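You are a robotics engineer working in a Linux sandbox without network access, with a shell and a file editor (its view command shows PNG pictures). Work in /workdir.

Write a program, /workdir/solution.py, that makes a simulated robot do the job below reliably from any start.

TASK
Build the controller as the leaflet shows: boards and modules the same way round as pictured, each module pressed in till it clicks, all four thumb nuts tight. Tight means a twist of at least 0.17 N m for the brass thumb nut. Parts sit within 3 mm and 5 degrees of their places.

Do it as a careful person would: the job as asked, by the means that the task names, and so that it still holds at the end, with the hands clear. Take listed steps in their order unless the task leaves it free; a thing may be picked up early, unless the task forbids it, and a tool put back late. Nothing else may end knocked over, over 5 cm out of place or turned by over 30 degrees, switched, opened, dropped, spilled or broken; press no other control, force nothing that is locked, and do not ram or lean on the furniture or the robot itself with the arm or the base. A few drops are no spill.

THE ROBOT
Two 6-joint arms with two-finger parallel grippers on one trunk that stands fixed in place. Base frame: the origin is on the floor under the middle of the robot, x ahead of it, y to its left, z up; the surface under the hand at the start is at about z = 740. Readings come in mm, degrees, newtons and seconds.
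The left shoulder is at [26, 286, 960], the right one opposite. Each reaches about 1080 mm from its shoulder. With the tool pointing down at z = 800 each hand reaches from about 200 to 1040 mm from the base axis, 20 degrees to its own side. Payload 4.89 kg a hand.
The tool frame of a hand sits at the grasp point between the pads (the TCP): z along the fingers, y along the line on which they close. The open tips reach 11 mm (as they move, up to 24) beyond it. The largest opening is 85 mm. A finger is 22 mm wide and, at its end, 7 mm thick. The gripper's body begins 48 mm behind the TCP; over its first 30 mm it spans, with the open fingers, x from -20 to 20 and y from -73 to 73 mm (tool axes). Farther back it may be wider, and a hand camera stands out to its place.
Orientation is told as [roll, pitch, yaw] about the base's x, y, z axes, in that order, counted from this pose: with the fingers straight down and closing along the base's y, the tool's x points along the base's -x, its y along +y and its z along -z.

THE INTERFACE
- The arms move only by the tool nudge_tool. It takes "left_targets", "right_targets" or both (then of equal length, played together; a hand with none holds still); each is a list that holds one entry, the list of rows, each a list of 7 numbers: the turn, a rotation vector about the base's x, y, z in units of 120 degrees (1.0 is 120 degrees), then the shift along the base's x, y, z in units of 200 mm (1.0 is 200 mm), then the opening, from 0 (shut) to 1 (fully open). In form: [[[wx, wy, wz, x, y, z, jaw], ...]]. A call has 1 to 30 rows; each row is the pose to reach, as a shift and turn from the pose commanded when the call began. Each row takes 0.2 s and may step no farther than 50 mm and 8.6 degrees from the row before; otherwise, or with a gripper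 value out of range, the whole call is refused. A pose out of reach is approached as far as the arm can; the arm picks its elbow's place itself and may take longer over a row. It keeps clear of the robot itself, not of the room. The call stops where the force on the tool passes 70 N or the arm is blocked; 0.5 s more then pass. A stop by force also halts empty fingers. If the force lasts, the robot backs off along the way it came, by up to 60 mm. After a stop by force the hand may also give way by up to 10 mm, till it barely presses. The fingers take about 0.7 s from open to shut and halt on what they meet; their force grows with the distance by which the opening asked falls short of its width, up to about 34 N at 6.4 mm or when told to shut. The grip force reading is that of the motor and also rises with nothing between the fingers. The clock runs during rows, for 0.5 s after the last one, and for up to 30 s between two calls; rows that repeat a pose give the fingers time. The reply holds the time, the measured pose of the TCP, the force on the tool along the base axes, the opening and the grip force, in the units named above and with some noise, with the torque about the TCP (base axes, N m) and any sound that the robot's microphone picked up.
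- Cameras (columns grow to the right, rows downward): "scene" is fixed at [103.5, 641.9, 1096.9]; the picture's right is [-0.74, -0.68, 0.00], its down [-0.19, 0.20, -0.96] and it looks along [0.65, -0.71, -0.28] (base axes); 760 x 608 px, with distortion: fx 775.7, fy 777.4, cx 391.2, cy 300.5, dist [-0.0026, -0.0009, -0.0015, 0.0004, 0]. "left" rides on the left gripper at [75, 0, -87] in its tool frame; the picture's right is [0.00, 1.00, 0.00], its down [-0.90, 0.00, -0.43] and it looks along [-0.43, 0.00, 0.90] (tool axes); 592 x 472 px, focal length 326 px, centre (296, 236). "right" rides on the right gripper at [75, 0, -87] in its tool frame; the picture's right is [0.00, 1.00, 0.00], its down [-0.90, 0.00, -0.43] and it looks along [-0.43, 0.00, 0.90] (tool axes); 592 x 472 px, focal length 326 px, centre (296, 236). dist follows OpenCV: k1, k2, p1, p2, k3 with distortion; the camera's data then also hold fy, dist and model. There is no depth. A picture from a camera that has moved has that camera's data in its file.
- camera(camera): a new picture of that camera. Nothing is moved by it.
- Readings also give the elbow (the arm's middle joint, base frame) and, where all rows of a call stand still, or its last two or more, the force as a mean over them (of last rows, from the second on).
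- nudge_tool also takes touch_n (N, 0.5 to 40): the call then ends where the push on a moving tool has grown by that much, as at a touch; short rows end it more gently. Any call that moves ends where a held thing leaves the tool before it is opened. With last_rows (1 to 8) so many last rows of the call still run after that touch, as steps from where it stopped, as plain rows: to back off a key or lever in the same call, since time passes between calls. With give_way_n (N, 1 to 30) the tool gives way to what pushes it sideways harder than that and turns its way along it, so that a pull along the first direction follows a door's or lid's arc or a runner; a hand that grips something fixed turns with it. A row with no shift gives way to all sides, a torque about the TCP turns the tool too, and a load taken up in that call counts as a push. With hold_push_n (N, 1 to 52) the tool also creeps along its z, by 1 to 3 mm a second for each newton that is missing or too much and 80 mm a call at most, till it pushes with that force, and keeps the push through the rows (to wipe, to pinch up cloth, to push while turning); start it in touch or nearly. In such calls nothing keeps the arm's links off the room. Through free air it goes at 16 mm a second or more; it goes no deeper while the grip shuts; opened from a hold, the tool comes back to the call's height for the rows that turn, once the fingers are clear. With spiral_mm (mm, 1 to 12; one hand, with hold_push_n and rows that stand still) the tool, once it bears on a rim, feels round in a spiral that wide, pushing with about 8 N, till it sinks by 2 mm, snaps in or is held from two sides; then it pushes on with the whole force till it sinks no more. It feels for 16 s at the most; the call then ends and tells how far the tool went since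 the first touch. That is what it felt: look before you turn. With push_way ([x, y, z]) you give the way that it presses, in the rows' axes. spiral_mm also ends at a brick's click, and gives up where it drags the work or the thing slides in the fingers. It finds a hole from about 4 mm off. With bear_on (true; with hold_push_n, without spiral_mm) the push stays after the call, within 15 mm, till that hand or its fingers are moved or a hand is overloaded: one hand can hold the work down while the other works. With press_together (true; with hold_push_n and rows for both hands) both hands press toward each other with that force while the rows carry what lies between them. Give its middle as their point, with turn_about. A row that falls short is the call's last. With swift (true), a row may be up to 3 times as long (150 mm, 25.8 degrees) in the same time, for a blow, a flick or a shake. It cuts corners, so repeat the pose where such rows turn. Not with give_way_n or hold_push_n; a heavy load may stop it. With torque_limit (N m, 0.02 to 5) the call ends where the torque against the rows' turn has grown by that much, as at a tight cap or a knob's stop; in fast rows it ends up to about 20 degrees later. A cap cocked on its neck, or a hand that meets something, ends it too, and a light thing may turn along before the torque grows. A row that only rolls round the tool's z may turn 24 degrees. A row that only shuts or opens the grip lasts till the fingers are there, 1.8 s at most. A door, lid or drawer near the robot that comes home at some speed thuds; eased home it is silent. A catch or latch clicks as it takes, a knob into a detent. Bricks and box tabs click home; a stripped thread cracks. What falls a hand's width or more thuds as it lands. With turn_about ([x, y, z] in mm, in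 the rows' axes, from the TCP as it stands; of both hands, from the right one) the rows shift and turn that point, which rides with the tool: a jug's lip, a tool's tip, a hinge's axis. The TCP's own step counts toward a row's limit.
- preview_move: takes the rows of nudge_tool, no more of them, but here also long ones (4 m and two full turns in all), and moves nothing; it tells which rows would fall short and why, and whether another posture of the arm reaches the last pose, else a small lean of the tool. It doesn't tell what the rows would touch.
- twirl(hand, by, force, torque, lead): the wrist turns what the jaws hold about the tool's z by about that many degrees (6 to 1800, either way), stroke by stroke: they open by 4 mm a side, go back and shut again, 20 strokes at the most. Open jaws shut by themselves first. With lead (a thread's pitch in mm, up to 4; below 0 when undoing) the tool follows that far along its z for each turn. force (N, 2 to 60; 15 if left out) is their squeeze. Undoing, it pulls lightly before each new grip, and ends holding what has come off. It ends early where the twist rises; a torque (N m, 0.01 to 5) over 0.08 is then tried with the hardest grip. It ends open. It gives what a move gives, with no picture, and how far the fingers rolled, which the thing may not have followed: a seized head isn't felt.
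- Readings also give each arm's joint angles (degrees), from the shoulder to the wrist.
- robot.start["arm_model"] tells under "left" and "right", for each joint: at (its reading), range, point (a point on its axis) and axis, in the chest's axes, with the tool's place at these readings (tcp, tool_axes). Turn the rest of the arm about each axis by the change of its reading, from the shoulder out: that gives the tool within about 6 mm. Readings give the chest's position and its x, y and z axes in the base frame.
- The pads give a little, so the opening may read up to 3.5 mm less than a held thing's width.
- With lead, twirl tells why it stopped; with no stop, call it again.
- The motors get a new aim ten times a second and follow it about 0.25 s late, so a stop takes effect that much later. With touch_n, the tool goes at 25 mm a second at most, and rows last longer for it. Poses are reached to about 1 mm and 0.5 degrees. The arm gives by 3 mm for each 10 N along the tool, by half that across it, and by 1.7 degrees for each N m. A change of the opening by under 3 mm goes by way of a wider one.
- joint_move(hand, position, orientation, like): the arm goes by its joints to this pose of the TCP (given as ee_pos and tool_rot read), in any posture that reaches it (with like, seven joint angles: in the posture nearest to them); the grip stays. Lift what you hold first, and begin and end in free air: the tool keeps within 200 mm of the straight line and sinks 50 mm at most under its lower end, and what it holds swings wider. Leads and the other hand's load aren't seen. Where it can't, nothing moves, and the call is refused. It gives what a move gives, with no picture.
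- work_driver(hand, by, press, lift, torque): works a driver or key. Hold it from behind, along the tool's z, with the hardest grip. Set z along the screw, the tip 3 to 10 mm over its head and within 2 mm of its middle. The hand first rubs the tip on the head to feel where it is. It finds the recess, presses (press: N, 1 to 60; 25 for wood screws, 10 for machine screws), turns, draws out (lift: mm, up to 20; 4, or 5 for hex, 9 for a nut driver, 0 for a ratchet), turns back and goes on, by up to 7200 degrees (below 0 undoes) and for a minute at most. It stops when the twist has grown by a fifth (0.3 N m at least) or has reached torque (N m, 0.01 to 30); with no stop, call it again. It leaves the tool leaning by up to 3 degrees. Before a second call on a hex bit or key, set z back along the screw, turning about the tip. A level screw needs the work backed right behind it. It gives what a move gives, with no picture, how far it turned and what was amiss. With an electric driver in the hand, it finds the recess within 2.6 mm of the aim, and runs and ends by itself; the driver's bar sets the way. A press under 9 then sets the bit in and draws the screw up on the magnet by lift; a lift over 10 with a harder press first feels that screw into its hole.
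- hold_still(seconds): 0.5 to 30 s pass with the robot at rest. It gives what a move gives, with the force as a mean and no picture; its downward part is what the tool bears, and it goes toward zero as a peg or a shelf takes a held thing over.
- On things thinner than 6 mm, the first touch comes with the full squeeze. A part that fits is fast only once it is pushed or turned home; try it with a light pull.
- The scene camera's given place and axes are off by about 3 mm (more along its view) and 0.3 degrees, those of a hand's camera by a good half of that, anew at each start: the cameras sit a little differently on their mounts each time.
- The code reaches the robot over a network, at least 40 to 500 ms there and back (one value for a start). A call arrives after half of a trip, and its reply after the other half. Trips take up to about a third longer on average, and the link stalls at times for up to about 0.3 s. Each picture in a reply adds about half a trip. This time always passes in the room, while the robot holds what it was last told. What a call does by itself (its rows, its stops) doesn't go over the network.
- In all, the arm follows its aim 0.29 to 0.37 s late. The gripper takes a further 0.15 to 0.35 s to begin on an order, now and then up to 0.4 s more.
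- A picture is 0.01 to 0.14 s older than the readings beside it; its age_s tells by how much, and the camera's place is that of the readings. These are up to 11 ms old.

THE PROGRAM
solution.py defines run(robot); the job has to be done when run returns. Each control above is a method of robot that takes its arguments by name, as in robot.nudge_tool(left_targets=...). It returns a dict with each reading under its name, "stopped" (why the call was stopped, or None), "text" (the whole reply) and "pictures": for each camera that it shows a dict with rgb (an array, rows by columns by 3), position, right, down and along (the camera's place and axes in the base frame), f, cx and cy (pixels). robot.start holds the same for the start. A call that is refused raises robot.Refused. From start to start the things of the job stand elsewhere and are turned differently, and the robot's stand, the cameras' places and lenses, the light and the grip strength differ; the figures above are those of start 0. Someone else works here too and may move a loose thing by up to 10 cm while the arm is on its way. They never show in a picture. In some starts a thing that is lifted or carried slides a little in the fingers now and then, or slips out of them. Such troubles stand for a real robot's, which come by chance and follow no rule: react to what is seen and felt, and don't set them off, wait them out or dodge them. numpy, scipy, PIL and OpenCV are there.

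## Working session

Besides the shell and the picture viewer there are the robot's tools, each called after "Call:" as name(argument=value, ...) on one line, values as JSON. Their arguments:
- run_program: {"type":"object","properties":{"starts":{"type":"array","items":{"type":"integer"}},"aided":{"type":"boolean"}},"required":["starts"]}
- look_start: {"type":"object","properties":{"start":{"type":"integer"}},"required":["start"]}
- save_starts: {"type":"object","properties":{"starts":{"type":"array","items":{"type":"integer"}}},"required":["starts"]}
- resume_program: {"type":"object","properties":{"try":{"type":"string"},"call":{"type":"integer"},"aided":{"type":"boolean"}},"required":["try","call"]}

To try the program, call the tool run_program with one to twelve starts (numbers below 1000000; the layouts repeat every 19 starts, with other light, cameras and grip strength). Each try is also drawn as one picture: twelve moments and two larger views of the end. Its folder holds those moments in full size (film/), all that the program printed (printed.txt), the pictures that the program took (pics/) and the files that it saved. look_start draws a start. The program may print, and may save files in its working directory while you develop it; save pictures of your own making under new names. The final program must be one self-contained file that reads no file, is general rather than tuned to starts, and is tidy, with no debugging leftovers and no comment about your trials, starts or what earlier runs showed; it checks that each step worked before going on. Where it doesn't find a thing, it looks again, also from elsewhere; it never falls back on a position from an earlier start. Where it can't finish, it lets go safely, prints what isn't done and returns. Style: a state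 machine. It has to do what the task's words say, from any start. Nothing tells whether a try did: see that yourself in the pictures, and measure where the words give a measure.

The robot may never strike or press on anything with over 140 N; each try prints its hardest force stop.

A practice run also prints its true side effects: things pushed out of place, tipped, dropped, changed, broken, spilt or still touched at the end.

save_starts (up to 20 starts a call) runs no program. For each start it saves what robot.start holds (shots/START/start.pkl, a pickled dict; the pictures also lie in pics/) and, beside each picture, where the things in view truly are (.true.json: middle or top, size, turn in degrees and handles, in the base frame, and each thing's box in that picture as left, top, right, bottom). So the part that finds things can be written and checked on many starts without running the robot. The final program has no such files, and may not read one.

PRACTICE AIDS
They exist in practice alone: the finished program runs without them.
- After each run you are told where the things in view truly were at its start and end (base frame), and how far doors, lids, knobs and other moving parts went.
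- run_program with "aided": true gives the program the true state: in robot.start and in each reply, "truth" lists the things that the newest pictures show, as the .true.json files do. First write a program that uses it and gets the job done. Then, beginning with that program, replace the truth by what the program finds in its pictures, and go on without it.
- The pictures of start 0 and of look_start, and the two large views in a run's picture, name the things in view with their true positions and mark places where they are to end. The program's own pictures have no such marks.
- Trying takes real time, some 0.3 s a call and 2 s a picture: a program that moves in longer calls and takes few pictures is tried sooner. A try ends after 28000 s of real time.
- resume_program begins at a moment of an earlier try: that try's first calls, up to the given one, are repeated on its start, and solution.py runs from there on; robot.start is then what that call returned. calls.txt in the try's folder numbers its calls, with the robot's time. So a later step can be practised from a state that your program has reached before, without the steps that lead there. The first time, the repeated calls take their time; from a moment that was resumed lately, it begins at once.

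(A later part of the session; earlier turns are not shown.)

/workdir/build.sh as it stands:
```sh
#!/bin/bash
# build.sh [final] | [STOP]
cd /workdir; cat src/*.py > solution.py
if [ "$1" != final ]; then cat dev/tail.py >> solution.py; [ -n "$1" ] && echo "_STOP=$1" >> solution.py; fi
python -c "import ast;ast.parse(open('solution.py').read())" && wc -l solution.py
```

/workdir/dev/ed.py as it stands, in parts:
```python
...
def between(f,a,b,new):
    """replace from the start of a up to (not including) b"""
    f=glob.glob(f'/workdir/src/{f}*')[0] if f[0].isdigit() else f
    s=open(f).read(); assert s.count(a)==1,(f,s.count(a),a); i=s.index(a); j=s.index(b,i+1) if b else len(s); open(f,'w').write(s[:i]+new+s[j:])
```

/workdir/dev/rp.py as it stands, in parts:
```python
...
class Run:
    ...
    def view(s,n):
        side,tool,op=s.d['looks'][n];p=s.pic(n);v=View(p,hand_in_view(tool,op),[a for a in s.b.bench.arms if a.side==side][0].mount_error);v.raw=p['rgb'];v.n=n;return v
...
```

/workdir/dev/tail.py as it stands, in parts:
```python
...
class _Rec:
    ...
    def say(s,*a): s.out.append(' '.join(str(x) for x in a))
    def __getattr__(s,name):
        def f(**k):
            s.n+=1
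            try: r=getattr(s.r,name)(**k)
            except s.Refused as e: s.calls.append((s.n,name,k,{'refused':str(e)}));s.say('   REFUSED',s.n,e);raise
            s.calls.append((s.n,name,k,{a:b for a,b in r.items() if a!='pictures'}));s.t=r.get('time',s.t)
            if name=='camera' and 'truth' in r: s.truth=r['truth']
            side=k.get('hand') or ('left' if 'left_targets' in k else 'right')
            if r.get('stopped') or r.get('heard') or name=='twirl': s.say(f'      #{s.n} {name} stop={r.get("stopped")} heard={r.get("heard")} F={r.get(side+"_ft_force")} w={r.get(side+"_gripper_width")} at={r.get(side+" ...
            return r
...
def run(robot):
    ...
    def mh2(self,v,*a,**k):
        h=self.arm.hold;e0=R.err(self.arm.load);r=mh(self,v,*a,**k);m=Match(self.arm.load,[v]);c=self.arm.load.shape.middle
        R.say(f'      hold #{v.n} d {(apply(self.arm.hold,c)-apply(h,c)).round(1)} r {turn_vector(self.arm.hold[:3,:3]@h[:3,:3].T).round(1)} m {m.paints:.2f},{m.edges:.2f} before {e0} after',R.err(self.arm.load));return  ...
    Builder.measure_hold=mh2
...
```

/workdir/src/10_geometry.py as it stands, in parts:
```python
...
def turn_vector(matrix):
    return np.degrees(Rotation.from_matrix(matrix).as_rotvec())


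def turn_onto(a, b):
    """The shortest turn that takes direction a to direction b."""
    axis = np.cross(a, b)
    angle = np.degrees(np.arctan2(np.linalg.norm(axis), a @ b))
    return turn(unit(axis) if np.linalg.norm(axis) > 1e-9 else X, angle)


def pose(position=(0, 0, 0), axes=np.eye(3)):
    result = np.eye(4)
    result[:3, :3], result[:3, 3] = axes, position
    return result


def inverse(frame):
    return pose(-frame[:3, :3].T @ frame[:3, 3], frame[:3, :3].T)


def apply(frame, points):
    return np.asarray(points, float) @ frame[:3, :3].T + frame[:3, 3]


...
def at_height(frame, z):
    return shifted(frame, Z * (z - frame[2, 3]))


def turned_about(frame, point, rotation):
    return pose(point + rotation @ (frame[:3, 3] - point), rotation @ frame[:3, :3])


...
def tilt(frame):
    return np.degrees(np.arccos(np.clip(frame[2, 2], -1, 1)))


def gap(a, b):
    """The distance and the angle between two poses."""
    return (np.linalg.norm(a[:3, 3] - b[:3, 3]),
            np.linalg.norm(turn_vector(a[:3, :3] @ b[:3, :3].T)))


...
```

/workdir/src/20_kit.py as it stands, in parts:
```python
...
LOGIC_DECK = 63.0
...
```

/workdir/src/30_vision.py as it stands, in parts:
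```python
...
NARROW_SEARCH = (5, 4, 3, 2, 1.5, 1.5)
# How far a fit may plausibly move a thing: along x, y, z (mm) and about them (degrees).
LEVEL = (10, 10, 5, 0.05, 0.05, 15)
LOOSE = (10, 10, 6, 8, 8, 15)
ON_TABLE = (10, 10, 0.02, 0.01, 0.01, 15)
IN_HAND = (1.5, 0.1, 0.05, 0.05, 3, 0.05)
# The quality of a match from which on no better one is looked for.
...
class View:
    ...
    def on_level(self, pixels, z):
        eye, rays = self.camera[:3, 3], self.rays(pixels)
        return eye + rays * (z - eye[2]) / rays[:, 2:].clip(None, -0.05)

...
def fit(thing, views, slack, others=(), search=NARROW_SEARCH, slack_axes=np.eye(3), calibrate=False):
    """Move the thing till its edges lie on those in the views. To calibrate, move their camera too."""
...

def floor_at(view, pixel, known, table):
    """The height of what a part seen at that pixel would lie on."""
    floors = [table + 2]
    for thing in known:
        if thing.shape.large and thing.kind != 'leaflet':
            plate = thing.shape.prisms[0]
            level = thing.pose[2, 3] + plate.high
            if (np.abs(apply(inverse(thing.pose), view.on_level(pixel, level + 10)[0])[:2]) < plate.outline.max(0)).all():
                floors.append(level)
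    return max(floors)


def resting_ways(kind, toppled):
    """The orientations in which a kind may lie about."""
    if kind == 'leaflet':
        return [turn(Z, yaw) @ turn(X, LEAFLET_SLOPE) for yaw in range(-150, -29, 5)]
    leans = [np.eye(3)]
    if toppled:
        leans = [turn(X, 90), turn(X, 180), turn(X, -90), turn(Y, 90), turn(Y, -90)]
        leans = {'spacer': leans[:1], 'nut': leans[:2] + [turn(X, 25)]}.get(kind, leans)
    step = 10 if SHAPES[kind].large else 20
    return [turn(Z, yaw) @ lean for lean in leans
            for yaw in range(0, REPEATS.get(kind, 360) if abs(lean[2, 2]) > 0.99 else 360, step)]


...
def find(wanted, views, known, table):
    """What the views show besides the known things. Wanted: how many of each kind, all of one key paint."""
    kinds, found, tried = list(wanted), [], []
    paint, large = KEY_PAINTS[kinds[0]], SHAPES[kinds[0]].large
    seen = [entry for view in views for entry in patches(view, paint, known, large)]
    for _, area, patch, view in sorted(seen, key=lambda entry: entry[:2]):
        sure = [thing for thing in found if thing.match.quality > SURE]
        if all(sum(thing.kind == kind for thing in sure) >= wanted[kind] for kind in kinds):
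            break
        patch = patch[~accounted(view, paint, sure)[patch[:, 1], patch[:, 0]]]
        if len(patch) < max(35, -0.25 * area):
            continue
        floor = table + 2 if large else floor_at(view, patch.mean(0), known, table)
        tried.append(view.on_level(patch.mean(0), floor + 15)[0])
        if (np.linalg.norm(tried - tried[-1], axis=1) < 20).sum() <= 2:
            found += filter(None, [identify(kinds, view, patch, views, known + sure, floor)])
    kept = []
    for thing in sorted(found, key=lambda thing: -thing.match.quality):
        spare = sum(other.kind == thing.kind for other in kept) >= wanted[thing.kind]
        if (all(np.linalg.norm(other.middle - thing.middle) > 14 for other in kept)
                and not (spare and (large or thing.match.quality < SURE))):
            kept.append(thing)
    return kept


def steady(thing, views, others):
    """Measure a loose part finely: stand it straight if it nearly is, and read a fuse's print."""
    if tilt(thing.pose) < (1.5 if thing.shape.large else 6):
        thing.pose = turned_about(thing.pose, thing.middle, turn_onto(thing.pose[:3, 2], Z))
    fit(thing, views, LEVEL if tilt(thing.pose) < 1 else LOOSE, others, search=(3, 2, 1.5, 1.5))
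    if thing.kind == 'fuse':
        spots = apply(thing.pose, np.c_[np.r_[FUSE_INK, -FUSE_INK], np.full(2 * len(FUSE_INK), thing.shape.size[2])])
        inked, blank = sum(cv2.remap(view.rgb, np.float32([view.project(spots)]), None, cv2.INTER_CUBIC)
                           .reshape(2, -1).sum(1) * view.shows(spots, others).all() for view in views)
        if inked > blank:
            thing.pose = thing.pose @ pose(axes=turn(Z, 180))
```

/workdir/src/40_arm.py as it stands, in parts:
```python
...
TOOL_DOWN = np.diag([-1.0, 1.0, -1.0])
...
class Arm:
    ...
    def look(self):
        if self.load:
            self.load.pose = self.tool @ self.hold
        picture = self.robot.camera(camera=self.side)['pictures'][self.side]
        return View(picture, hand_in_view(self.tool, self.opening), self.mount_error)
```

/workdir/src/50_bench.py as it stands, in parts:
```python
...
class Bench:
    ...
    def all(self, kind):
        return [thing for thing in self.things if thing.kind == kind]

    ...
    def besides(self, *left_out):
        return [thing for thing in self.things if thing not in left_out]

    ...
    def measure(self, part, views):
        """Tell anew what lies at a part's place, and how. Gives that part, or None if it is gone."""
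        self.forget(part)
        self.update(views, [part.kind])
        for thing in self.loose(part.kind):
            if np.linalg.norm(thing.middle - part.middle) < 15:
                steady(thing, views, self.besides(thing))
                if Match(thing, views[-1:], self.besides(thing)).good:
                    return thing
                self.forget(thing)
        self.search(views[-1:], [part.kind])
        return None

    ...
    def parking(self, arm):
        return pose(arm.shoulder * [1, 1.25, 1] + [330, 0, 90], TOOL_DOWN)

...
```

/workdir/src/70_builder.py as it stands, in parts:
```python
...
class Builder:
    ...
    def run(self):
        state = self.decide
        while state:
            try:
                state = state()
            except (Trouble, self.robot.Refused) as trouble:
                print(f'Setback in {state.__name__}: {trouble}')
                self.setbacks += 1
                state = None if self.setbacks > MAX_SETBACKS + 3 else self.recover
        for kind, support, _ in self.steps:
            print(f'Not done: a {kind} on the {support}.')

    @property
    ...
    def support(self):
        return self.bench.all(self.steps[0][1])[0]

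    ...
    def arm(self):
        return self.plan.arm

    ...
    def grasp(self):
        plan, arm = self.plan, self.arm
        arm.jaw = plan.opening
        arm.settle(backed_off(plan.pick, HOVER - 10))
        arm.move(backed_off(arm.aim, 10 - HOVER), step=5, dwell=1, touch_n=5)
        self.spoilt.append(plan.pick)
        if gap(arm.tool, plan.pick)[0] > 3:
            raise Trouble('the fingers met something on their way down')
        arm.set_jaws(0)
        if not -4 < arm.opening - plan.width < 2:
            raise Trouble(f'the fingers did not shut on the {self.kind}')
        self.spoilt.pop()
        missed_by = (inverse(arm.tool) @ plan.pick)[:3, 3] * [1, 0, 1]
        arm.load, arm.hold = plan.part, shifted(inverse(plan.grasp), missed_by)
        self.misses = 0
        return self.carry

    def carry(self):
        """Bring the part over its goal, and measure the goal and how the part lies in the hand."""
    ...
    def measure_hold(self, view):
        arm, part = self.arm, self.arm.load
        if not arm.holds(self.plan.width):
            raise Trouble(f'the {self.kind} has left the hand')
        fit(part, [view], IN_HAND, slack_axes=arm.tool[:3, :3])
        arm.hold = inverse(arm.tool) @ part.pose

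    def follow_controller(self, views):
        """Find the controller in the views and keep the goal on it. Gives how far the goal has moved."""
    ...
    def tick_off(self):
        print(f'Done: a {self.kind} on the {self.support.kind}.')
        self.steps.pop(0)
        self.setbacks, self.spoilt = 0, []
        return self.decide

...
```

View /workdir/v/a.png

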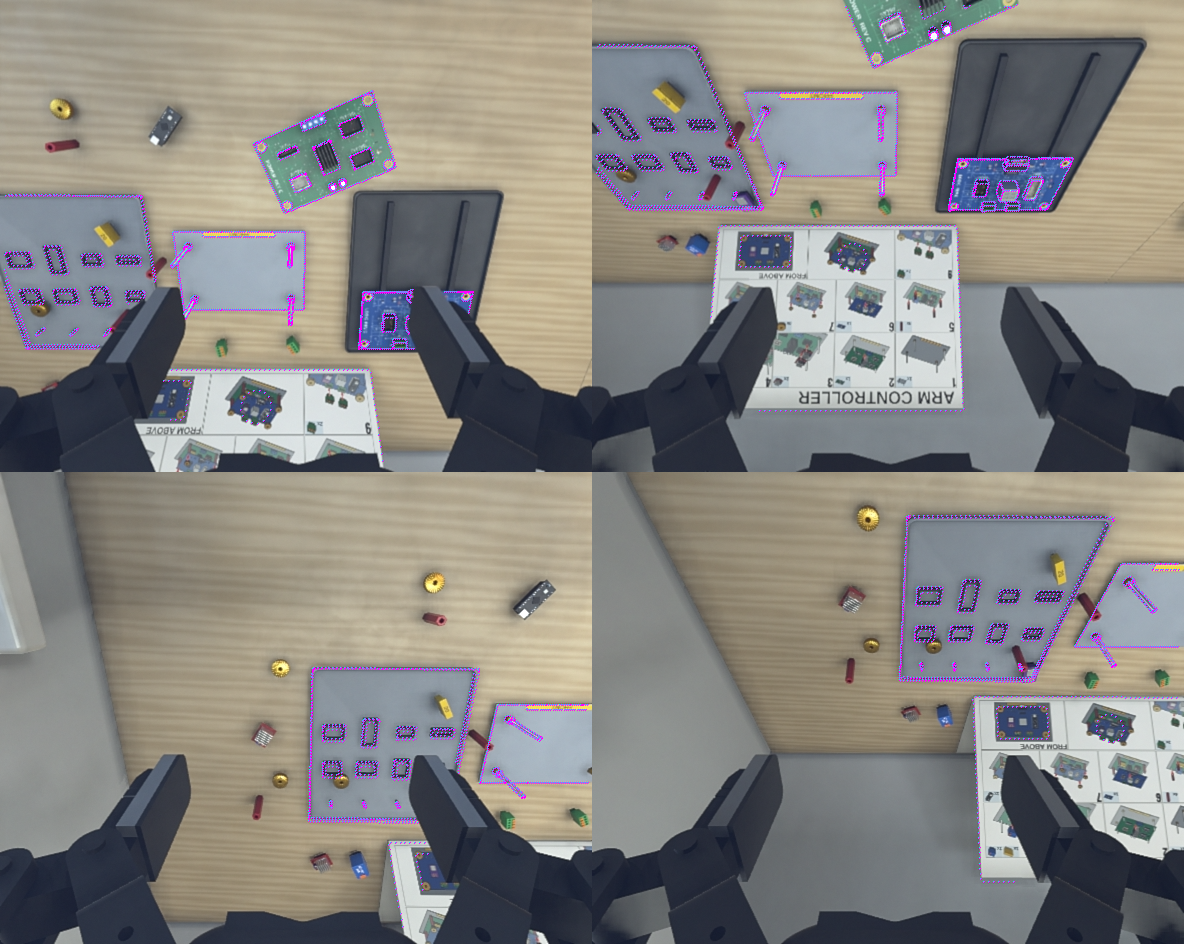

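```bash
cd /workdir && python - <<'EOF'
from dev.ed import *
sub('50',"return pose(arm.shoulder * [1, 1.25, 1] + [330, 0, 90], TOOL_DOWN)","return pose(arm.shoulder * [1, 0.8, 1] + [320, 0, 90], TOOL_DOWN)")
sub('70',"""        print(f'Done: a {self.kind} on the {self.support.kind}.')
""","")
sub('70',"""        for kind, support, _ in self.steps:
            print(f'Not done: a {kind} on the {support}.')
""","""        print('Not done: ' + ', '.join(step[0] for step in self.steps) if self.steps else 'The controller is built.')
""")
EOF
./build.sh 3
```

```text
1590 solution.py
```

Call:
run_program(starts=[0], aided=true)

```text
start 0: the program ran to its end; ended at 225 s after 128 calls; force stops 0; side effects: none; picture: runs/010_start0/film.png
truly, at the start (base frame, mm): controller base middle [668.0, 40.0, 775.0], turned -90.0 degrees; power board middle [502.0, 157.0, 756.0], turned -67.0 degrees; logic board middle [742.0, 298.0, 765.0], turned -90.0 degrees; long red spacer middle [488.0, -163.0, 763.0], turned 134.0 degrees; long red spacer middle [766.0, -390.0, 763.0], turned 168.0 degrees; long red spacer middle [737.0, -138.0, 767.0], turned -17.0 degrees; long red spacer middle [652.0, -74.0, 763.0], turned 26.0 degrees; motor driver module middle [652.0, -379.0, 753.0], turned 146.0 degrees; motor driver module middle [888.0, -289.0, 753.0], turned 116.0 degrees; plug-in relay middle [884.0, -227.0, 758.0], turned 25.0 degrees; blade fuse middle [603.0, -133.0, 758.0], turned 29.0 degrees; processor module middle [467.0, -40.0, 750.0], turned 51.0 degrees; radio module middle [778.0, -106.0, 754.0], turned -80.0 degrees; terminal plug middle [792.0, 115.0, 752.0], turned 30.0 degrees; terminal plug middle [797.0, 3.0, 752.0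], turned -171.0 degrees; brass thumb nut middle [554.0, -353.0, 746.0], turned -163.0 degrees
truly, at the end (base frame, mm): controller base middle [668.0, 40.0, 775.0], turned -90.0 degrees; power board middle [669.0, 40.0, 771.0], turned -90.0 degrees; logic board middle [742.0, 298.0, 765.0], turned -90.0 degrees; long red spacer middle [488.0, -163.0, 763.0], turned 134.0 degrees; long red spacer middle [766.0, -390.0, 763.0], turned 168.0 degrees; long red spacer middle [737.0, -138.0, 767.0], turned -17.0 degrees; long red spacer middle [652.0, -74.0, 763.0], turned 26.0 degrees; motor driver module middle [690.0, 82.0, 772.0], turned -90.0 degrees; motor driver module middle [648.0, 82.0, 772.0], turned -90.0 degrees; plug-in relay middle [884.0, -227.0, 758.0], turned 25.0 degrees; blade fuse middle [603.0, -133.0, 758.0], turned 29.0 degrees; processor module middle [467.0, -40.0, 750.0], turned 51.0 degrees; radio module middle [778.0, -106.0, 754.0], turned -80.0 degrees; terminal plug middle [792.0, 115.0, 752.0], turned 30.0 degrees; terminal plug middle [797.0, 3.0, 752.0], turned -171.0 degrees; brass thumb nut middle [554.0, -353.0, 746.0], turned -163.0 degrees
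Not done: fuse, relay, spacer, spacer, spacer, spacer, logic board, nut, nut, nut, nut, radio, processor, plug, plug
```

```bash
cd /workdir && cut -c1-260 runs/010_start0/trace.txt
```

```text
  survey #0 t=0 cpu 7.6 walls [1046.  624.  591.] bare 259 leaflet [925.4  31.9 877.1] h-90 t60; base [668.9  40.  779.1] h-90 t0; tray [ 679.9 -199.1  751.4] h-90 t0; power board [502.8 157.3 754.5] h-67 t1; logic board [742.5 297.9 766.4] h-90 t1
  calibrate #8 t=8 cpu 1.9 table 740.0 base [667.4  40.2 778.8] h-90 t0 err [-0.6  0.2  3.8] yaw 0.1 tilt 0.1/0[array([-0.7,  0.2, -1.4]), array([0., 0., 0.])]
  calibrate #19 t=32 cpu 1.9 table 740.1 base [668.2  39.5 778.9] h-90 t0 err [ 0.2 -0.5  3.9] yaw 0.0 tilt 0.3/0[array([-0.7,  0.2, -1.4]), array([-1.7,  0.6, -4.4])]
  sweep #30 t=52 cpu 19.7 lacking {} odd 
  approach #47 t=80 cpu 1.3 left power board [501.3 157.5 756.4] h-67 t0 w22/36 final=True lean 0 cost 6.7 err [-0.7  0.5  0.4] yaw -0.2 tilt 0.0/0
  grasp #51 t=103 cpu 0.0
  carry #58 t=114 cpu 0.5
      locate #60 base d [-0.9  1. ] 0.1 m 0.85,0.87,0.87 err [-0.7  0.5  3.9] yaw 0.1 tilt 0.3/0
      hold #62 d [-0.3  0.4  0. ] r [-0.   0.2 -0.1] m 0.89,0.82 before err [-0.4  0.   1.3] yaw 0.1 tilt 0.2/0 after err [-0.1  0.4  1.3] yaw 0.2 tilt 0.3/0
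      locate #62 base d [ 0.6 -0.2] -0.0 m 0.89,0.95,0.31 err [-0.1  0.4  3.9] yaw 0.1 tilt 0.3/0
  slide_on #67 t=126 cpu 0.0 height 0.5 F [-0.5  0.6  0.2]
      #68 nudge_tool stop=stopped in row 3 (left hand): the force on the tool changed by as much as was asked; the commanded pose now lies on the row's line, as far along as the tool got heard=None F=[0.7, 0.8, -1.5] w=22.1 at=[667.7, 39.6, 849.0] 
      #69 nudge_tool stop=stopped in row 16 (left hand): the force on the tool changed by as much as was asked; the commanded pose now lies on the row's line, as far along as the tool got heard=None F=[-0.5, 0.6, 0.2] w=22.1 at=[667.6, 39.8, 793.7] 
  release #69 t=132 cpu 0.0
  check #72 t=135 cpu 0.4 off [ 0.4 -0.3  0. ] err [-1.1 -0.2 -0.1] yaw -0.0 tilt 0.3/0
      locate #74 base d [-0.3 -0.3] 0.0 m 0.76,0.86,0.30 err [-0.4  0.1  3.9] yaw 0.1 tilt 0.3/0
DONE 0 power board t=138
  approach #74 t=138 cpu 1.8 right driver [ 652.  -379.4  754.3] h146 t0 w18/32 final=True lean 0 cost 8.3 err [-0.  -0.4  1.3] yaw 0.2 tilt 0.0/0
  grasp #79 t=147 cpu 0.0
  carry #86 t=159 cpu 0.5
      locate #88 power board d [ 1.  -0.7] -0.1 m 0.84,0.90,0.99 err [-0.1 -0.9 -0.1] yaw -0.1 tilt 0.3/0
      hold #90 d [ 1.  -0.1  0. ] r [-0.   1.6 -0. ] m 0.69,0.75 before err [-0.4  0.2  2.1] yaw 0.8 tilt 0.4/1 after err [-0.3 -0.9  2.1] yaw 0.8 tilt 1.4/1
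      locate #90 power board d [-0.1  0. ] 0.0 m 0.77,0.87,0.80 err [-0.2 -0.9 -0.1] yaw -0.1 tilt 0.3/0
  press_in #95 t=172 cpu 0.0 height 2.0 F [-3.62 -2.44 16.87]
      #96 nudge_tool stop=None heard=snap F=[-0.8, -0.9, 8.6] w=17.9 at=[689.7, 80.2, 800.5] 
  release #97 t=176 cpu 0.0
  check #100 t=180 cpu 0.2 off [0.1 1.1 0. ] err [-0.1  0.4 -0.7] yaw -0.3 tilt 0.3/1
      locate #101 power board d [0.1 0.2] 0.1 m 0.80,0.89,0.78 err [-0.1 -0.7 -0.1] yaw 0.0 tilt 0.3/0
DONE 1 driver t=180
  approach #101 t=180 cpu 1.5 right driver [ 888.1 -289.5  753.9] h116 t0 w18/32 final=True lean 0 cost 8.7 err [ 0.1 -0.5  0.9] yaw 0.0 tilt 0.0/0
  grasp #105 t=188 cpu 0.0
  carry #112 t=199 cpu 0.7
      locate #114 power board d [-0.1 -0.2] -0.0 m 0.82,0.90,0.95 err [-0.2 -0.9 -0.1] yaw 0.0 tilt 0.3/0
      hold #116 d [ 2. -0.  0.] r [ 0.   3.5 -0. ] m 0.79,0.67 before err [-0.1  1.   2.2] yaw -0.1 tilt 0.2/1 after err [-0.1 -1.1  2.2] yaw -0.1 tilt 3.3/1
      locate #116 power board d [0.2 0.1] 0.0 m 0.82,0.85,0.76 err [-0.  -0.8 -0.1] yaw 0.1 tilt 0.3/0
  press_in #121 t=213 cpu 0.0 height 2.7 F [-5.37 -3.03 18.41]
      #122 nudge_tool stop=None heard=snap F=[-2.7, -1.9, 9.3] w=18.1 at=[648.1, 78.6, 801.1] 
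  release #123 t=217 cpu 0.0
  check #126 t=221 cpu 0.2 off [-0.1  0.9  0. ] err [-0.   0.5 -0.5] yaw 0.1 tilt 0.3/1
      locate #127 power board d [0.1 0.4] -0.0 m 0.85,0.89,0.75 err [ 0.1 -0.4 -0.1] yaw 0.0 tilt 0.3/0
DONE 2 driver t=221
  finish #127 t=221 cpu 0.0
END t=225 real 263 cpu 39 left 15 calls 128 mem 226
```

```bash
cd /workdir && python - <<'EOF'
from dev.ed import *
sub('30',"LEVEL = (10, 10, 5, 0.05, 0.05, 15)","LEVEL = (10, 10, 5, 0.001, 0.001, 15)")
sub('30',"ON_TABLE = (10, 10, 0.02, 0.01, 0.01, 15)","STANDING = (10, 10, 0.001, 0.001, 0.001, 15)")
sub('30',"IN_HAND = (1.5, 0.1, 0.05, 0.05, 3, 0.05)","IN_HAND = (1.5, 0.1, 0.001, 0.001, 0.5, 0.001)")
sub('50',"ON_TABLE","STANDING",0);sub('70',"ON_TABLE","STANDING",0)
between('30','def floor_at(','def resting_ways','''def floor_under(point, known, table):
    """The height of what a part at that point would lie on."""
    floors = [table]
    for thing in known:
        plate = thing.shape.prisms[0]
        place = apply(inverse(thing.pose), point)[:2]
        if thing.shape.large and thing.kind != 'leaflet' and (np.abs(place) < plate.outline.max(0)).all():
            floors.append(apply(thing.pose, [*place, plate.high])[2])
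    return max(floors)


''')
sub('30',"""        floor = table + 2 if large else floor_at(view, patch.mean(0), known, table)
""","""        floor = table + 2
        for height in () if large else (20, LOGIC_DECK + 10):
            under = floor_under(view.on_level(patch.mean(0), table + height)[0], known, table)
            floor = under if under > table + height - 25 else floor
""")
between('30','def steady(',"    if thing.kind == 'fuse':",'''def steady(thing, views, others, table):
    """Measure a loose part finely: stand it straight on its floor if it nearly is, and read a fuse's print."""
    floor, slack = floor_under(thing.middle, others, table), LOOSE
    if tilt(thing.pose) < (1.5 if thing.shape.large else 6):
        thing.pose, slack = turned_about(thing.pose, thing.middle, turn_onto(thing.pose[:3, 2], Z)), LEVEL
        fit(thing, views, slack, others, FINE_SEARCH)
        if thing.pose[2, 3] < floor + 2.3:
            thing.pose, slack = at_height(thing.pose, floor), STANDING
    fit(thing, views, slack, others, FINE_SEARCH)
''')
sub('30',"# How far a fit may plausibly","FINE_SEARCH = (3, 2, 1.5, 1.5)\n# How far a fit may plausibly")
sub('50',"steady(thing, views, self.besides(thing))","steady(thing, views, self.besides(thing), self.table)")
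sub('70',"""        arm.hold = inverse(arm.tool) @ part.pose

""","""        if gap(arm.tool @ arm.hold, part.pose)[0] > 1.5:
            arm.hold = inverse(arm.tool) @ part.pose

""")
sub('70',"""        self.misses = 0
        return self.carry
""","""        self.misses = 0
        arm.look()
        return self.carry
""")
sub('dev/tail.py',"""R.say(f'      hold #{v.n} d {(apply(self.arm.hold,c)-apply(h,c)).round(1)} r {turn_vector(self.arm.hold[:3,:3]@h[:3,:3].T).round(1)}""","""h2=inverse(self.arm.tool)@self.arm.load.pose;R.say(f'      hold #{v.n} {self.arm.load.kind} {"" if h is self.arm.hold else "TAKEN"} d {(apply(h2,c)-apply(h,c)).round(1)} r {turn_vector(h2[:3,:3]@h[:3,:3].T)[1]:.1f}""")
sub('dev/tail.py','stop={r.get("stopped")}','stop={str(r.get("stopped")).split("hand): ")[-1][:60]}')
EOF
./build.sh
```

```text
1598 solution.py
```

Call:
run_program(starts=[0,1,2,3,4,6,8,17], aided=true)

```text
start 0: the program ran to its end; ended at 312 s after 196 calls; force stops 0; side effects: none; picture: runs/011_start0/film.png
truly, at the start (base frame, mm): controller base middle [668.0, 40.0, 775.0], turned -90.0 degrees; power board middle [502.0, 157.0, 756.0], turned -67.0 degrees; logic board middle [742.0, 298.0, 765.0], turned -90.0 degrees; long red spacer middle [488.0, -163.0, 763.0], turned 134.0 degrees; long red spacer middle [766.0, -390.0, 763.0], turned 168.0 degrees; long red spacer middle [737.0, -138.0, 767.0], turned -17.0 degrees; long red spacer middle [652.0, -74.0, 763.0], turned 26.0 degrees; motor driver module middle [652.0, -379.0, 753.0], turned 146.0 degrees; motor driver module middle [888.0, -289.0, 753.0], turned 116.0 degrees; plug-in relay middle [884.0, -227.0, 758.0], turned 25.0 degrees; blade fuse middle [603.0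, -133.0, 758.0], turned 29.0 degrees; processor module middle [467.0, -40.0, 750.0], turned 51.0 degrees; radio module middle [778.0, -106.0, 754.0], turned -80.0 degrees; terminal plug middle [792.0, 115.0, 752.0], turned 30.0 degrees; terminal plug middle [797.0, 3.0, 752.0], turned -171.0 degrees; brass thumb nut middle [554.0, -353.0, 746.0], turned -163.0 degrees
truly, at the end (base frame, mm): controller base middle [669.0, 40.0, 775.0], turned -90.0 degrees; power board middle [669.0, 39.0, 771.0], turned -90.0 degrees; logic board middle [742.0, 298.0, 765.0], turned -90.0 degrees; long red spacer middle [488.0, -163.0, 763.0], turned 134.0 degrees; long red spacer middle [766.0, -390.0, 763.0], turned 168.0 degrees; long red spacer middle [737.0, -138.0, 767.0], turned -17.0 degrees; long red spacer middle [652.0, -74.0, 763.0], turned 26.0 degrees; motor driver module middle [690.0, 81.0, 772.0], turned -90.0 degrees; motor driver module middle [648.0, 81.0, 772.0], turned -90.0 degrees; plug-in relay middle [884.0, -227.0, 758.0], turned 25.0 degrees; blade fuse middle [646.0, -4.0, 773.0], turned -90.0 degrees; processor module middle [467.0, -40.0, 750.0], turned 51.0 degrees; radio module middle [778.0, -106.0, 754.0], turned -80.0 degrees; terminal plug middle [792.0, 115.0, 752.0], turned 30.0 degrees; terminal plug middle [797.0, 3.0, 752.0], turned -171.0 degrees; brass thumb nut middle [554.0, -353.0, 746.0], turned -163.0 degrees
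Setback in slide_on: the power board did not go down the studs
Setback in approach: there is no free way for the right arm
Setback in approach: there is no free way for the right arm
Setback in approach: there is no free way for the right arm
Setback in approach: there is no free way for the right arm
Setback in approach: there is no free way for the right arm
Setback in approach: there is no free way for the right arm
Setback in approach: there is no free way for the right arm
Setback in approach: there is no free way for the right arm
Setback in approach: there is no free way for the right arm
Setback in approach: there is no free way for the right arm
Setback in approach: there is no free way for the right arm
Setback in approach: there is no free way for the right arm
Setback in approach: there is no free way for the right arm
Not done: relay, spacer, spacer, spacer, spacer, logic board, nut, nut, nut, nut, radio, processor, plug, plug

start 1: the program ran to its end; ended at 582 s after 359 calls; force stops 0; side effects: ctl logic is still touched; picture: runs/011_start1/film.png
truly, at the start (base frame, mm): controller base middle [600.0, 37.0, 775.0], turned -19.0 degrees; power board middle [489.0, 283.0, 765.0], turned -45.0 degrees; logic board middle [714.0, 277.0, 765.0], turned -93.0 degrees; long red spacer middle [632.0, -132.0, 767.0], turned -6.0 degrees; long red spacer middle [525.0, -347.0, 763.0], turned -156.0 degrees; long red spacer middle [847.0, -196.0, 763.0], turned -163.0 degrees; long red spacer middle [686.0, -272.0, 767.0], turned 63.0 degrees; motor driver module middle [526.0, -151.0, 753.0], turned 160.0 degrees; motor driver module middle [862.0, -242.0, 753.0], turned -38.0 degrees; plug-in relay middle [843.0, -345.0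, 758.0], turned -16.0 degrees; blade fuse middle [669.0, -103.0, 758.0], turned -143.0 degrees; processor module middle [741.0, 92.0, 750.0], turned 167.0 degrees; radio module middle [507.0, -88.0, 750.0], turned -60.0 degrees; terminal plug middle [624.0, -349.0, 752.0], turned 160.0 degrees; terminal plug middle [770.0, -188.0, 756.0], turned 144.0 degrees; brass thumb nut middle [568.0, -355.0, 746.0], turned 155.0 degrees
truly, at the end (base frame, mm): controller base middle [600.0, 37.0, 775.0], turned -20.0 degrees; power board middle [601.0, 37.0, 771.0], turned -20.0 degrees; logic board middle [634.0, 94.0, 924.0], turned -30.0 degrees; long red spacer middle [546.0, 101.0, 780.0], turned 95.0 degrees; long red spacer middle [654.0, -26.0, 780.0], turned -77.0 degrees; long red spacer middle [518.0, 22.0, 780.0], turned -134.0 degrees; long red spacer middle [682.0, 52.0, 780.0], turned 41.0 degrees; motor driver module middle [568.0, 71.0, 772.0], turned -19.0 degrees; motor driver module middle [554.0, 32.0, 772.0], turned -19.0 degrees; plug-in relay middle [648.0, 41.0, 777.0], turned -20.0 degrees; blade fuse middle [634.0, 1.0, 773.0], turned -20.0 degrees; processor module middle [741.0, 92.0, 750.0], turned 167.0 degrees; radio module middle [507.0, -88.0, 750.0], turned -60.0 degrees; terminal plug middle [624.0, -349.0, 752.0], turned 160.0 degrees; terminal plug middle [770.0, -188.0, 756.0], turned 144.0 degrees; brass thumb nut middle [568.0, -355.0, 746.0], turned 155.0 degrees
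Setback in press_in: the driver did not click into its socket
Setback in slide_on: the logic board did not go down the studs
Setback in carry: the controller has moved
Setback in carry: the controller has moved
Setback in carry: there is no free way for the left arm
Setback in carry: there is no free way for the left arm
g[1], goal, step=15), needed))
                                               ~~~~~~~~^^^^^^^^^^^^^^^^^^^^^^^^^^^^
  File "solution.py", line 786, in line
    roll = turn_vector((swing @ start[:3, :3]).T @ end[:3, :3])[2]
           ~~~~~~~~~~~^^^^^^^^^^^^^^^^^^^^^^^^^^^^^^^^^^^^^^^^^
  File "solution.py", line 28, in turn_vector
    return np.degrees(Rotation.from_matrix(matrix).as_rotvec())
                      ~~~~~~~~~~~~~~~~~~~~^^^^^^^^
  File "scipy/spatial/transform/_rotation.pyx", line 1143, in scipy.spatial.transform._rotation.Rotation.from_matrix
ValueError: Non-positive determinant (left-handed or null coordinate frame) in rotation matrix 0: [[0. 0. 0.]
 [0. 0. 0.]
 [0. 0. 0.]].

start 2: the program ran to its end; ended at 686 s after 403 calls; force stops 0; side effects: none; picture: runs/011_start2/film.png
truly, at the start (base frame, mm): controller base middle [698.0, 39.0, 775.0], turned -132.0 degrees; power board middle [553.0, 312.0, 768.0], turned -58.0 degrees; logic board middle [750.0, 273.0, 765.0], turned -88.0 degrees; long red spacer middle [546.0, -130.0, 763.0], turned -130.0 degrees; long red spacer middle [863.0, -282.0, 763.0], turned 176.0 degrees; long red spacer middle [610.0, -414.0, 763.0], turned 146.0 degrees; long red spacer middle [737.0, -171.0, 767.0], turned -168.0 degrees; motor driver module middle [737.0, -224.0, 757.0], turned 61.0 degrees; motor driver module middle [474.0, -194.0, 753.0], turned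 -88.0 degrees; plug-in relay middle [546.0, -31.0, 758.0], turned -88.0 degrees; blade fuse middle [658.0, -94.0, 758.0], turned -179.0 degrees; processor module middle [577.0, -284.0, 754.0], turned -57.0 degrees; radio module middle [504.0, -83.0, 750.0], turned 109.0 degrees; terminal plug middle [679.0, -131.0, 756.0], turned 94.0 degrees; terminal plug middle [594.0, -231.0, 756.0], turned -135.0 degrees; brass thumb nut middle [493.0, -7.0, 746.0], turned 82.0 degrees
truly, at the end (base frame, mm): controller base middle [698.0, 39.0, 775.0], turned -132.0 degrees; power board middle [699.0, 39.0, 771.0], turned -132.0 degrees; logic board middle [696.0, 40.0, 814.0], turned -132.0 degrees; long red spacer middle [681.0, -43.0, 780.0], turned -74.0 degrees; long red spacer middle [619.0, 12.0, 780.0], turned 108.0 degrees; long red spacer middle [714.0, 121.0, 780.0], turned 169.0 degrees; plug-in relay middle [684.0, -6.0, 777.0], turned -132.0 degrees; blade fuse middle [653.0, 22.0, 773.0], turned -132.0 degrees; processor module middle [577.0, -284.0, 754.0], turned -57.0 degrees; radio module middle [504.0, -83.0, 750.0], turned 109.0 degrees; terminal plug middle [679.0, -131.0, 756.0], turned 94.0 degrees; terminal plug middle [594.0, -231.0, 756.0], turned -135.0 degrees; brass thumb nut middle [492.0, -9.0, 746.0], turned 80.0 degrees; brass thumb nut middle [644.0, -367.0, 746.0], turned -59.0 degrees; brass thumb nut middle [698.0, -406.0, 746.0], turned 121.0 degrees; brass thumb nut middle [495.0, 80.0, 746.0], turned -122.0 degrees
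Setback in approach: the fuse is no longer where it was
Setback in carry: the controller has moved
Setback in carry: the controller has moved
Setback in carry: there is no free way for the left arm
Setback in carry: the left arm has no place to look from
Setback in carry: the left arm has no place to look from
Setback in carry: the left arm has no place to look from
Setback in carry: the left arm has no place to look from
Setback in carry: the left arm has no place to look from
Setback in carry: the left arm has no place to look from
Setback in carry: the left arm has no place to look from
Setback in carry: the left arm has no place to look from
Setback in carry: the left arm has no place to look from
Setback in carry: the left arm has no place to look from
Not done: nut, nut, nut, nut, radio, processor, plug, plug

start 3: the program ran to its end; ended at 631 s after 392 calls; force stops 0; side effects: ctl spacer3 is still touched; picture: runs/011_start3/film.png
truly, at the start (base frame, mm): controller base middle [618.0, -10.0, 775.0], turned -90.0 degrees; power board middle [517.0, 305.0, 770.0], turned -106.0 degrees; logic board middle [682.0, 236.0, 765.0], turned -98.0 degrees; long red spacer middle [515.0, 57.0, 763.0], turned -38.0 degrees; long red spacer middle [580.0, -370.0, 763.0], turned -121.0 degrees; long red spacer middle [757.0, -74.0, 763.0], turned 43.0 degrees; long red spacer middle [398.0, -365.0, 763.0], turned -173.0 degrees; motor driver module middle [827.0, -341.0, 753.0], turned 96.0 degrees; motor driver module middle [681.0, -273.0, 757.0], turned -120.0 degrees; plug-in relay middle [345.0, -216.0, 758.0], turned -49.0 degrees; blade fuse middle [735.0, 50.0, 754.0], turned 81.0 degrees; processor module middle [628.0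, -424.0, 750.0], turned 40.0 degrees; radio module middle [715.0, -356.0, 754.0], turned -44.0 degrees; terminal plug middle [797.0, -394.0, 752.0], turned -176.0 degrees; terminal plug middle [428.0, -308.0, 752.0], turned -136.0 degrees; brass thumb nut middle [518.0, -84.0, 746.0], turned 54.0 degrees
truly, at the end (base frame, mm): controller base middle [616.0, -15.0, 775.0], turned -90.0 degrees; power board middle [616.0, -15.0, 771.0], turned -90.0 degrees; logic board middle [682.0, 236.0, 765.0], turned -98.0 degrees; long red spacer middle [658.0, -88.0, 780.0], turned -91.0 degrees; long red spacer middle [574.0, -87.0, 780.0], turned -93.0 degrees; long red spacer middle [658.0, 57.0, 780.0], turned 33.0 degrees; long red spacer middle [444.0, -17.0, 830.0], turned -153.0 degrees; motor driver module middle [595.0, 27.0, 772.0], turned -90.0 degrees; motor driver module middle [637.0, 27.0, 772.0], turned -90.0 degrees; plug-in relay middle [635.0, -58.0, 777.0], turned -90.0 degrees; blade fuse middle [593.0, -58.0, 773.0], turned -90.0 degrees; processor module middle [628.0, -424.0, 750.0], turned 40.0 degrees; radio module middle [715.0, -356.0, 754.0], turned -44.0 degrees; terminal plug middle [797.0, -394.0, 752.0], turned -176.0 degrees; terminal plug middle [428.0, -308.0, 752.0], turned -136.0 degrees; brass thumb nut middle [518.0, -84.0, 746.0], turned 54.0 degrees
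Setback in check: the fuse is not at its place
Setback in slide_on: the spacer did not go down the studs
Setback in carry: the controller has moved
Setback in carry: the controller has moved
Setback in carry: the controller has moved
Setback in carry: row 28 steps farther than a row can; nothing moved
Setback in carry: row 28 steps farther than a row can; nothing moved
Setback in carry: row 28 steps farther than a row can; nothing moved
Setback in carry: row 28 steps farther than a row can; nothing moved
Setback in carry: row 28 steps farther than a row can; nothing moved
Setback in carry: row 28 steps farther than a row can; nothing moved
Setback in carry: row 28 steps farther than a row can; nothing moved
Setback in carry: row 28 steps farther than a row can; nothing moved
Setback in carry: row 28 steps farther than a row can; nothing moved
Setback in carry: row 10 steps farther than a row can; nothing moved
Setback in carry: row 10 steps farther than a row can; nothing moved
Setback in carry: row 10 steps farther than a row can; nothing moved
Not done: spacer, logic board, nut, nut, nut, nut, radio, processor, plug, plug

start 4: the program ran to its end; ended at 550 s after 331 calls; force stops 0; side effects: ctl spacer0 is still touched; picture: runs/011_start4/film.png
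truly, at the start (base frame, mm): controller base middle [768.0, 40.0, 775.0], turned -90.0 degrees; power board middle [653.0, 286.0, 769.0], turned -155.0 degrees; logic board middle [823.0, 346.0, 765.0], turned -75.0 degrees; long red spacer middle [934.0, -203.0, 746.0], turned -94.0 degrees; long red spacer middle [654.0, 37.0, 763.0], turned -62.0 degrees; long red spacer middle [645.0, -316.0, 763.0], turned -110.0 degrees; long red spacer middle [879.0, 36.0, 763.0], turned 95.0 degrees; motor driver module middle [616.0, -225.0, 753.0], turned 158.0 degrees; motor driver module middle [656.0, -375.0, 753.0], turned -61.0 degrees; plug-in relay middle [561.0, -152.0, 758.0], turned -70.0 degrees; blade fuse middle [1031.0, -181.0, 754.0], turned 45.0 degrees; processor module middle [1027.0, -255.0, 750.0], turned 112.0 degrees; radio module middle [894.0, 85.0, 750.0], turned 130.0 degrees; terminal plug middle [637.0, -16.0, 752.0], turned -71.0 degrees; terminal plug middle [724.0, -189.0, 756.0], turned 107.0 degrees; brass thumb nut middle [515.0, -160.0, 746.0], turned -24.0 degrees
truly, at the end (base frame, mm): controller base middle [768.0, 40.0, 775.0], turned -90.0 degrees; power board middle [768.0, 41.0, 771.0], turned -90.0 degrees; logic board middle [823.0, 346.0, 765.0], turned -75.0 degrees; long red spacer middle [935.0, -202.0, 746.0], turned -93.0 degrees; long red spacer middle [810.0, 112.0, 780.0], turned -25.0 degrees; long red spacer middle [725.0, -32.0, 780.0], turned -27.0 degrees; long red spacer middle [810.0, -33.0, 780.0], turned 28.0 degrees; motor driver module middle [790.0, 83.0, 772.0], turned -90.0 degrees; motor driver module middle [748.0, 83.0, 772.0], turned -91.0 degrees; plug-in relay middle [787.0, -2.0, 777.0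], turned -90.0 degrees; blade fuse middle [745.0, -2.0, 773.0], turned -90.0 degrees; processor module middle [1027.0, -255.0, 750.0], turned 112.0 degrees; radio module middle [894.0, 85.0, 750.0], turned 130.0 degrees; terminal plug middle [637.0, -16.0, 752.0], turned -71.0 degrees; terminal plug middle [724.0, -189.0, 756.0], turned 107.0 degrees; brass thumb nut middle [515.0, -160.0, 746.0], turned -24.0 degrees
Setback in slide_on: the power board did not go down the studs
Setback in carry: there is no free way for the right arm
Setback in carry: there is no free way for the right arm
Setback in carry: there is no free way for the right arm
Setback in carry: there is no free way for the right arm
Setback in carry: there is no free way for the right arm
Setback in carry: there is no free way for the right arm
Setback in carry: there is no free way for the right arm
Setback in carry: there is no free way for the right arm
Setback in carry: there is no free way for the right arm
Setback in carry: there is no free way for the right arm
Setback in carry: there is no free way for the right arm
Setback in carry: there is no free way for the right arm
Setback in carry: there is no free way for the right arm
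Setback in carry: there is no free way for the right arm
Setback in carry: there is no free way for the right arm
Setback in carry: there is no free way for the right arm
Not done: spacer, logic board, nut, nut, nut, nut, radio, processor, plug, plug

start 6: the program ran to its end; ended at 697 s after 416 calls; force stops 0; side effects: ctl logic is still touched; picture: runs/011_start6/film.png
truly, at the start (base frame, mm): controller base middle [543.0, 84.0, 775.0], turned -178.0 degrees; power board middle [575.0, 292.0, 765.0], turned -156.0 degrees; logic board middle [778.0, 138.0, 759.0], turned -115.0 degrees; long red spacer middle [907.0, -239.0, 763.0], turned -117.0 degrees; long red spacer middle [857.0, -319.0, 763.0], turned -163.0 degrees; long red spacer middle [943.0, -288.0, 763.0], turned 152.0 degrees; long red spacer middle [673.0, 58.0, 763.0], turned -53.0 degrees; motor driver module middle [626.0, -119.0, 757.0], turned -127.0 degrees; motor driver module middle [657.0, -228.0, 757.0], turned -122.0 degrees; plug-in relay middle [939.0, -196.0, 758.0], turned 116.0 degrees; blade fuse middle [509.0, -259.0, 754.0], turned 34.0 degrees; processor module middle [533.0, -302.0, 750.0], turned -84.0 degrees; radio module middle [699.0, -64.0, 750.0], turned -88.0 degrees; terminal plug middle [603.0, -22.0, 752.0], turned 178.0 degrees; terminal plug middle [726.0, -195.0, 756.0], turned -54.0 degrees; brass thumb nut middle [806.0, -45.0, 746.0], turned 34.0 degrees
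truly, at the end (base frame, mm): controller base middle [543.0, 84.0, 775.0], turned -178.0 degrees; power board middle [542.0, 84.0, 771.0], turned -179.0 degrees; logic board middle [481.0, 19.0, 1026.0], turned -179.0 degrees; long red spacer middle [471.0, 40.0, 780.0], turned -118.0 degrees; long red spacer middle [613.0, 128.0, 780.0], turned -123.0 degrees; long red spacer middle [469.0, 124.0, 780.0], turned -180.0 degrees; long red spacer middle [616.0, 44.0, 780.0], turned 3.0 degrees; motor driver module middle [585.0, 64.0, 772.0], turned -179.0 degrees; motor driver module middle [584.0, 106.0, 772.0], turned -178.0 degrees; plug-in relay middle [500.0, 64.0, 777.0], turned -179.0 degrees; blade fuse middle [499.0, 106.0, 773.0], turned -178.0 degrees; processor module middle [533.0, -302.0, 750.0], turned -84.0 degrees; radio module middle [763.0, 1.0, 750.0], turned -91.0 degrees; terminal plug middle [603.0, -22.0, 752.0], turned 178.0 degrees; terminal plug middle [726.0, -195.0, 756.0], turned -54.0 degrees; brass thumb nut middle [806.0, -45.0, 746.0], turned 34.0 degrees
Setback in carry: stopped in row 8 (left hand): the held thing left the tool; the commanded pose is now the measured one
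Setback in carry: stopped in row 7 (right hand): the held thing left the tool; the commanded pose is now the measured one
Setback in slide_on: the spacer did not go down the studs
Setback in carry: the controller has moved
Setback in carry: the controller has moved
Setback in carry: there is no free way for the left arm
Setback in carry: the left arm has no place to look from
Setback in carry: the left arm has no place to look from
Setback in carry: the left arm has no place to look from
Setback in carry: the left arm has no place to look from
Setback in carry: the left arm has no place to look from
Setback in carry: the left arm has no place to look from
Setback in carry: the left arm has no place to look from
Setback in carry: the left arm has no place to look from
Setback in carry: the left arm has no place to look from
Setback in carry: the left arm has no place to look from
Setback in carry: there is no free way for the left arm
Setback in carry: there is no free way for the left arm
Setback in carry: there is no free way for the left arm
Not done: logic board, nut, nut, nut, nut, radio, processor, plug, plug

start 8: the program ran to its end; ended at 639 s after 379 calls; force stops 0; side effects: none; picture: runs/011_start8/film.png
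truly, at the start (base frame, mm): controller base middle [604.0, 58.0, 775.0], turned 175.0 degrees; power board middle [498.0, 288.0, 766.0], turned -115.0 degrees; logic board middle [691.0, 296.0, 765.0], turned -177.0 degrees; long red spacer middle [600.0, -155.0, 767.0], turned -151.0 degrees; long red spacer middle [795.0, 106.0, 763.0], turned -166.0 degrees; long red spacer middle [510.0, -168.0, 763.0], turned -39.0 degrees; long red spacer middle [874.0, -356.0, 763.0], turned -140.0 degrees; motor driver module middle [611.0, -388.0, 753.0], turned 179.0 degrees; motor driver module middle [538.0, -47.0, 753.0], turned 121.0 degrees; plug-in relay middle [548.0, -370.0, 758.0], turned -149.0 degrees; blade fuse middle [469.0, -226.0, 754.0], turned -6.0 degrees; processor module middle [757.0, -262.0, 754.0], turned 119.0 degrees; radio module middle [772.0, -59.0, 750.0], turned -98.0 degrees; terminal plug middle [666.0, -129.0, 756.0], turned -75.0 degrees; terminal plug middle [599.0, -114.0, 756.0], turned -34.0 degrees; brass thumb nut middle [811.0, -159.0, 748.0], turned 153.0 degrees
truly, at the end (base frame, mm): controller base middle [603.0, 58.0, 775.0], turned 175.0 degrees; power board middle [604.0, 59.0, 771.0], turned 175.0 degrees; logic board middle [689.0, 294.0, 765.0], turned -177.0 degrees; long red spacer middle [535.0, 106.0, 780.0], turned -121.0 degrees; long red spacer middle [672.0, 9.0, 780.0], turned -131.0 degrees; long red spacer middle [527.0, 23.0, 780.0], turned -60.0 degrees; long red spacer middle [678.0, 93.0, 780.0], turned 176.0 degrees; motor driver module middle [648.0, 76.0, 772.0], turned 175.0 degrees; motor driver module middle [644.0, 34.0, 772.0], turned 175.0 degrees; plug-in relay middle [559.0, 44.0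, 777.0], turned 175.0 degrees; blade fuse middle [563.0, 85.0, 773.0], turned 175.0 degrees; processor module middle [757.0, -262.0, 754.0], turned 119.0 degrees; radio module middle [772.0, -59.0, 750.0], turned -98.0 degrees; terminal plug middle [666.0, -129.0, 756.0], turned -75.0 degrees; terminal plug middle [599.0, -114.0, 756.0], turned -34.0 degrees; brass thumb nut middle [811.0, -159.0, 748.0], turned 153.0 degrees
Setback in slide_on: the spacer did not go down the studs
Setback in slide_on: the logic board did not go down the studs
Setback in carry: the controller has moved
Setback in carry: there is no free way for the left arm
Setback in carry: there is no free way for the left arm
Setback in carry: there is no free way for the left arm
Setback in carry: the left arm has no place to look from
Setback in carry: the left arm has no place to look from
Setback in carry: the left arm has no place to look from
Setback in carry: the left arm has no place to look from
Setback in carry: the left arm has no place to look from
Setback in carry: the left arm has no place to look from
Setback in carry: the left arm has no place to look from
Setback in carry: the left arm has no place to look from
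Not done: logic board, nut, nut, nut, nut, radio, processor, plug, plug

start 17: the program ran to its end; ended at 604 s after 335 calls; force stops 0; side effects: none; picture: runs/011_start17/film.png
truly, at the start (base frame, mm): controller base middle [668.0, 33.0, 775.0], turned -89.0 degrees; power board middle [553.0, 260.0, 770.0], turned 61.0 degrees; logic board middle [722.0, 372.0, 765.0], turned -78.0 degrees; long red spacer middle [503.0, -209.0, 763.0], turned -115.0 degrees; long red spacer middle [599.0, -204.0, 767.0], turned -138.0 degrees; long red spacer middle [481.0, -14.0, 763.0], turned -110.0 degrees; long red spacer middle [671.0, -422.0, 763.0], turned -79.0 degrees; motor driver module middle [785.0, -15.0, 753.0], turned -67.0 degrees; motor driver module middle [709.0, -372.0, 753.0], turned 42.0 degrees; plug-in relay middle [459.0, -167.0, 758.0], turned -102.0 degrees; blade fuse middle [818.0, -343.0, 754.0], turned 29.0 degrees; processor module middle [829.0, -192.0, 749.0], turned -10.0 degrees; radio module middle [600.0, -136.0, 754.0], turned 83.0 degrees; terminal plug middle [569.0, 20.0, 752.0], turned -24.0 degrees; terminal plug middle [556.0, 80.0, 752.0], turned -98.0 degrees; brass thumb nut middle [785.0, 125.0, 746.0], turned -170.0 degrees
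truly, at the end (base frame, mm): controller base middle [668.0, 33.0, 775.0], turned -89.0 degrees; power board middle [668.0, 33.0, 771.0], turned -89.0 degrees; logic board middle [722.0, 372.0, 765.0], turned -78.0 degrees; long red spacer middle [627.0, -39.0, 780.0], turned -89.0 degrees; long red spacer middle [709.0, 106.0, 780.0], turned -85.0 degrees; long red spacer middle [710.0, -39.0, 780.0], turned 153.0 degrees; long red spacer middle [694.0, -394.0, 746.0], turned -125.0 degrees; motor driver module middle [647.0, 75.0, 772.0], turned -89.0 degrees; motor driver module middle [689.0, 76.0, 772.0], turned -89.0 degrees; plug-in relay middle [688.0, -9.0, 777.0], turned -88.0 degrees; blade fuse middle [646.0, -10.0, 773.0], turned -89.0 degrees; processor module middle [829.0, -192.0, 749.0], turned -10.0 degrees; radio module middle [600.0, -136.0, 754.0], turned 83.0 degrees; terminal plug middle [569.0, 20.0, 752.0], turned -24.0 degrees; terminal plug middle [556.0, 80.0, 752.0], turned -98.0 degrees; brass thumb nut middle [785.0, 125.0, 746.0], turned -170.0 degrees
Setback in slide_on: the spacer did not go down the studs
Setback in grasp: the fingers did not shut on the spacer
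Setback in carry: stopped in row 9 (right hand): the held thing left the tool; the commanded pose is now the measured one
Setback in slide_on: the spacer did not go down the studs
Setback in slide_on: the spacer did not go down the studs
Setback in approach: no hand can get at the spacer
Setback in approach: no hand can get at the spacer
Setback in approach: no hand can get at the spacer
Setback in approach: no hand can get at the spacer
Setback in approach: no hand can get at the spacer
Setback in approach: no hand can get at the spacer
Setback in approach: no hand can get at the spacer
Setback in approach: no hand can get at the spacer
Setback in approach: no hand can get at the spacer
Setback in approach: no hand can get at the spacer
Setback in approach: no hand can get at the spacer
Setback in approach: no hand can get at the spacer
Setback in approach: no hand can get at the spacer
Not done: spacer, logic board, nut, nut, nut, nut, radio, processor, plug, plug
```

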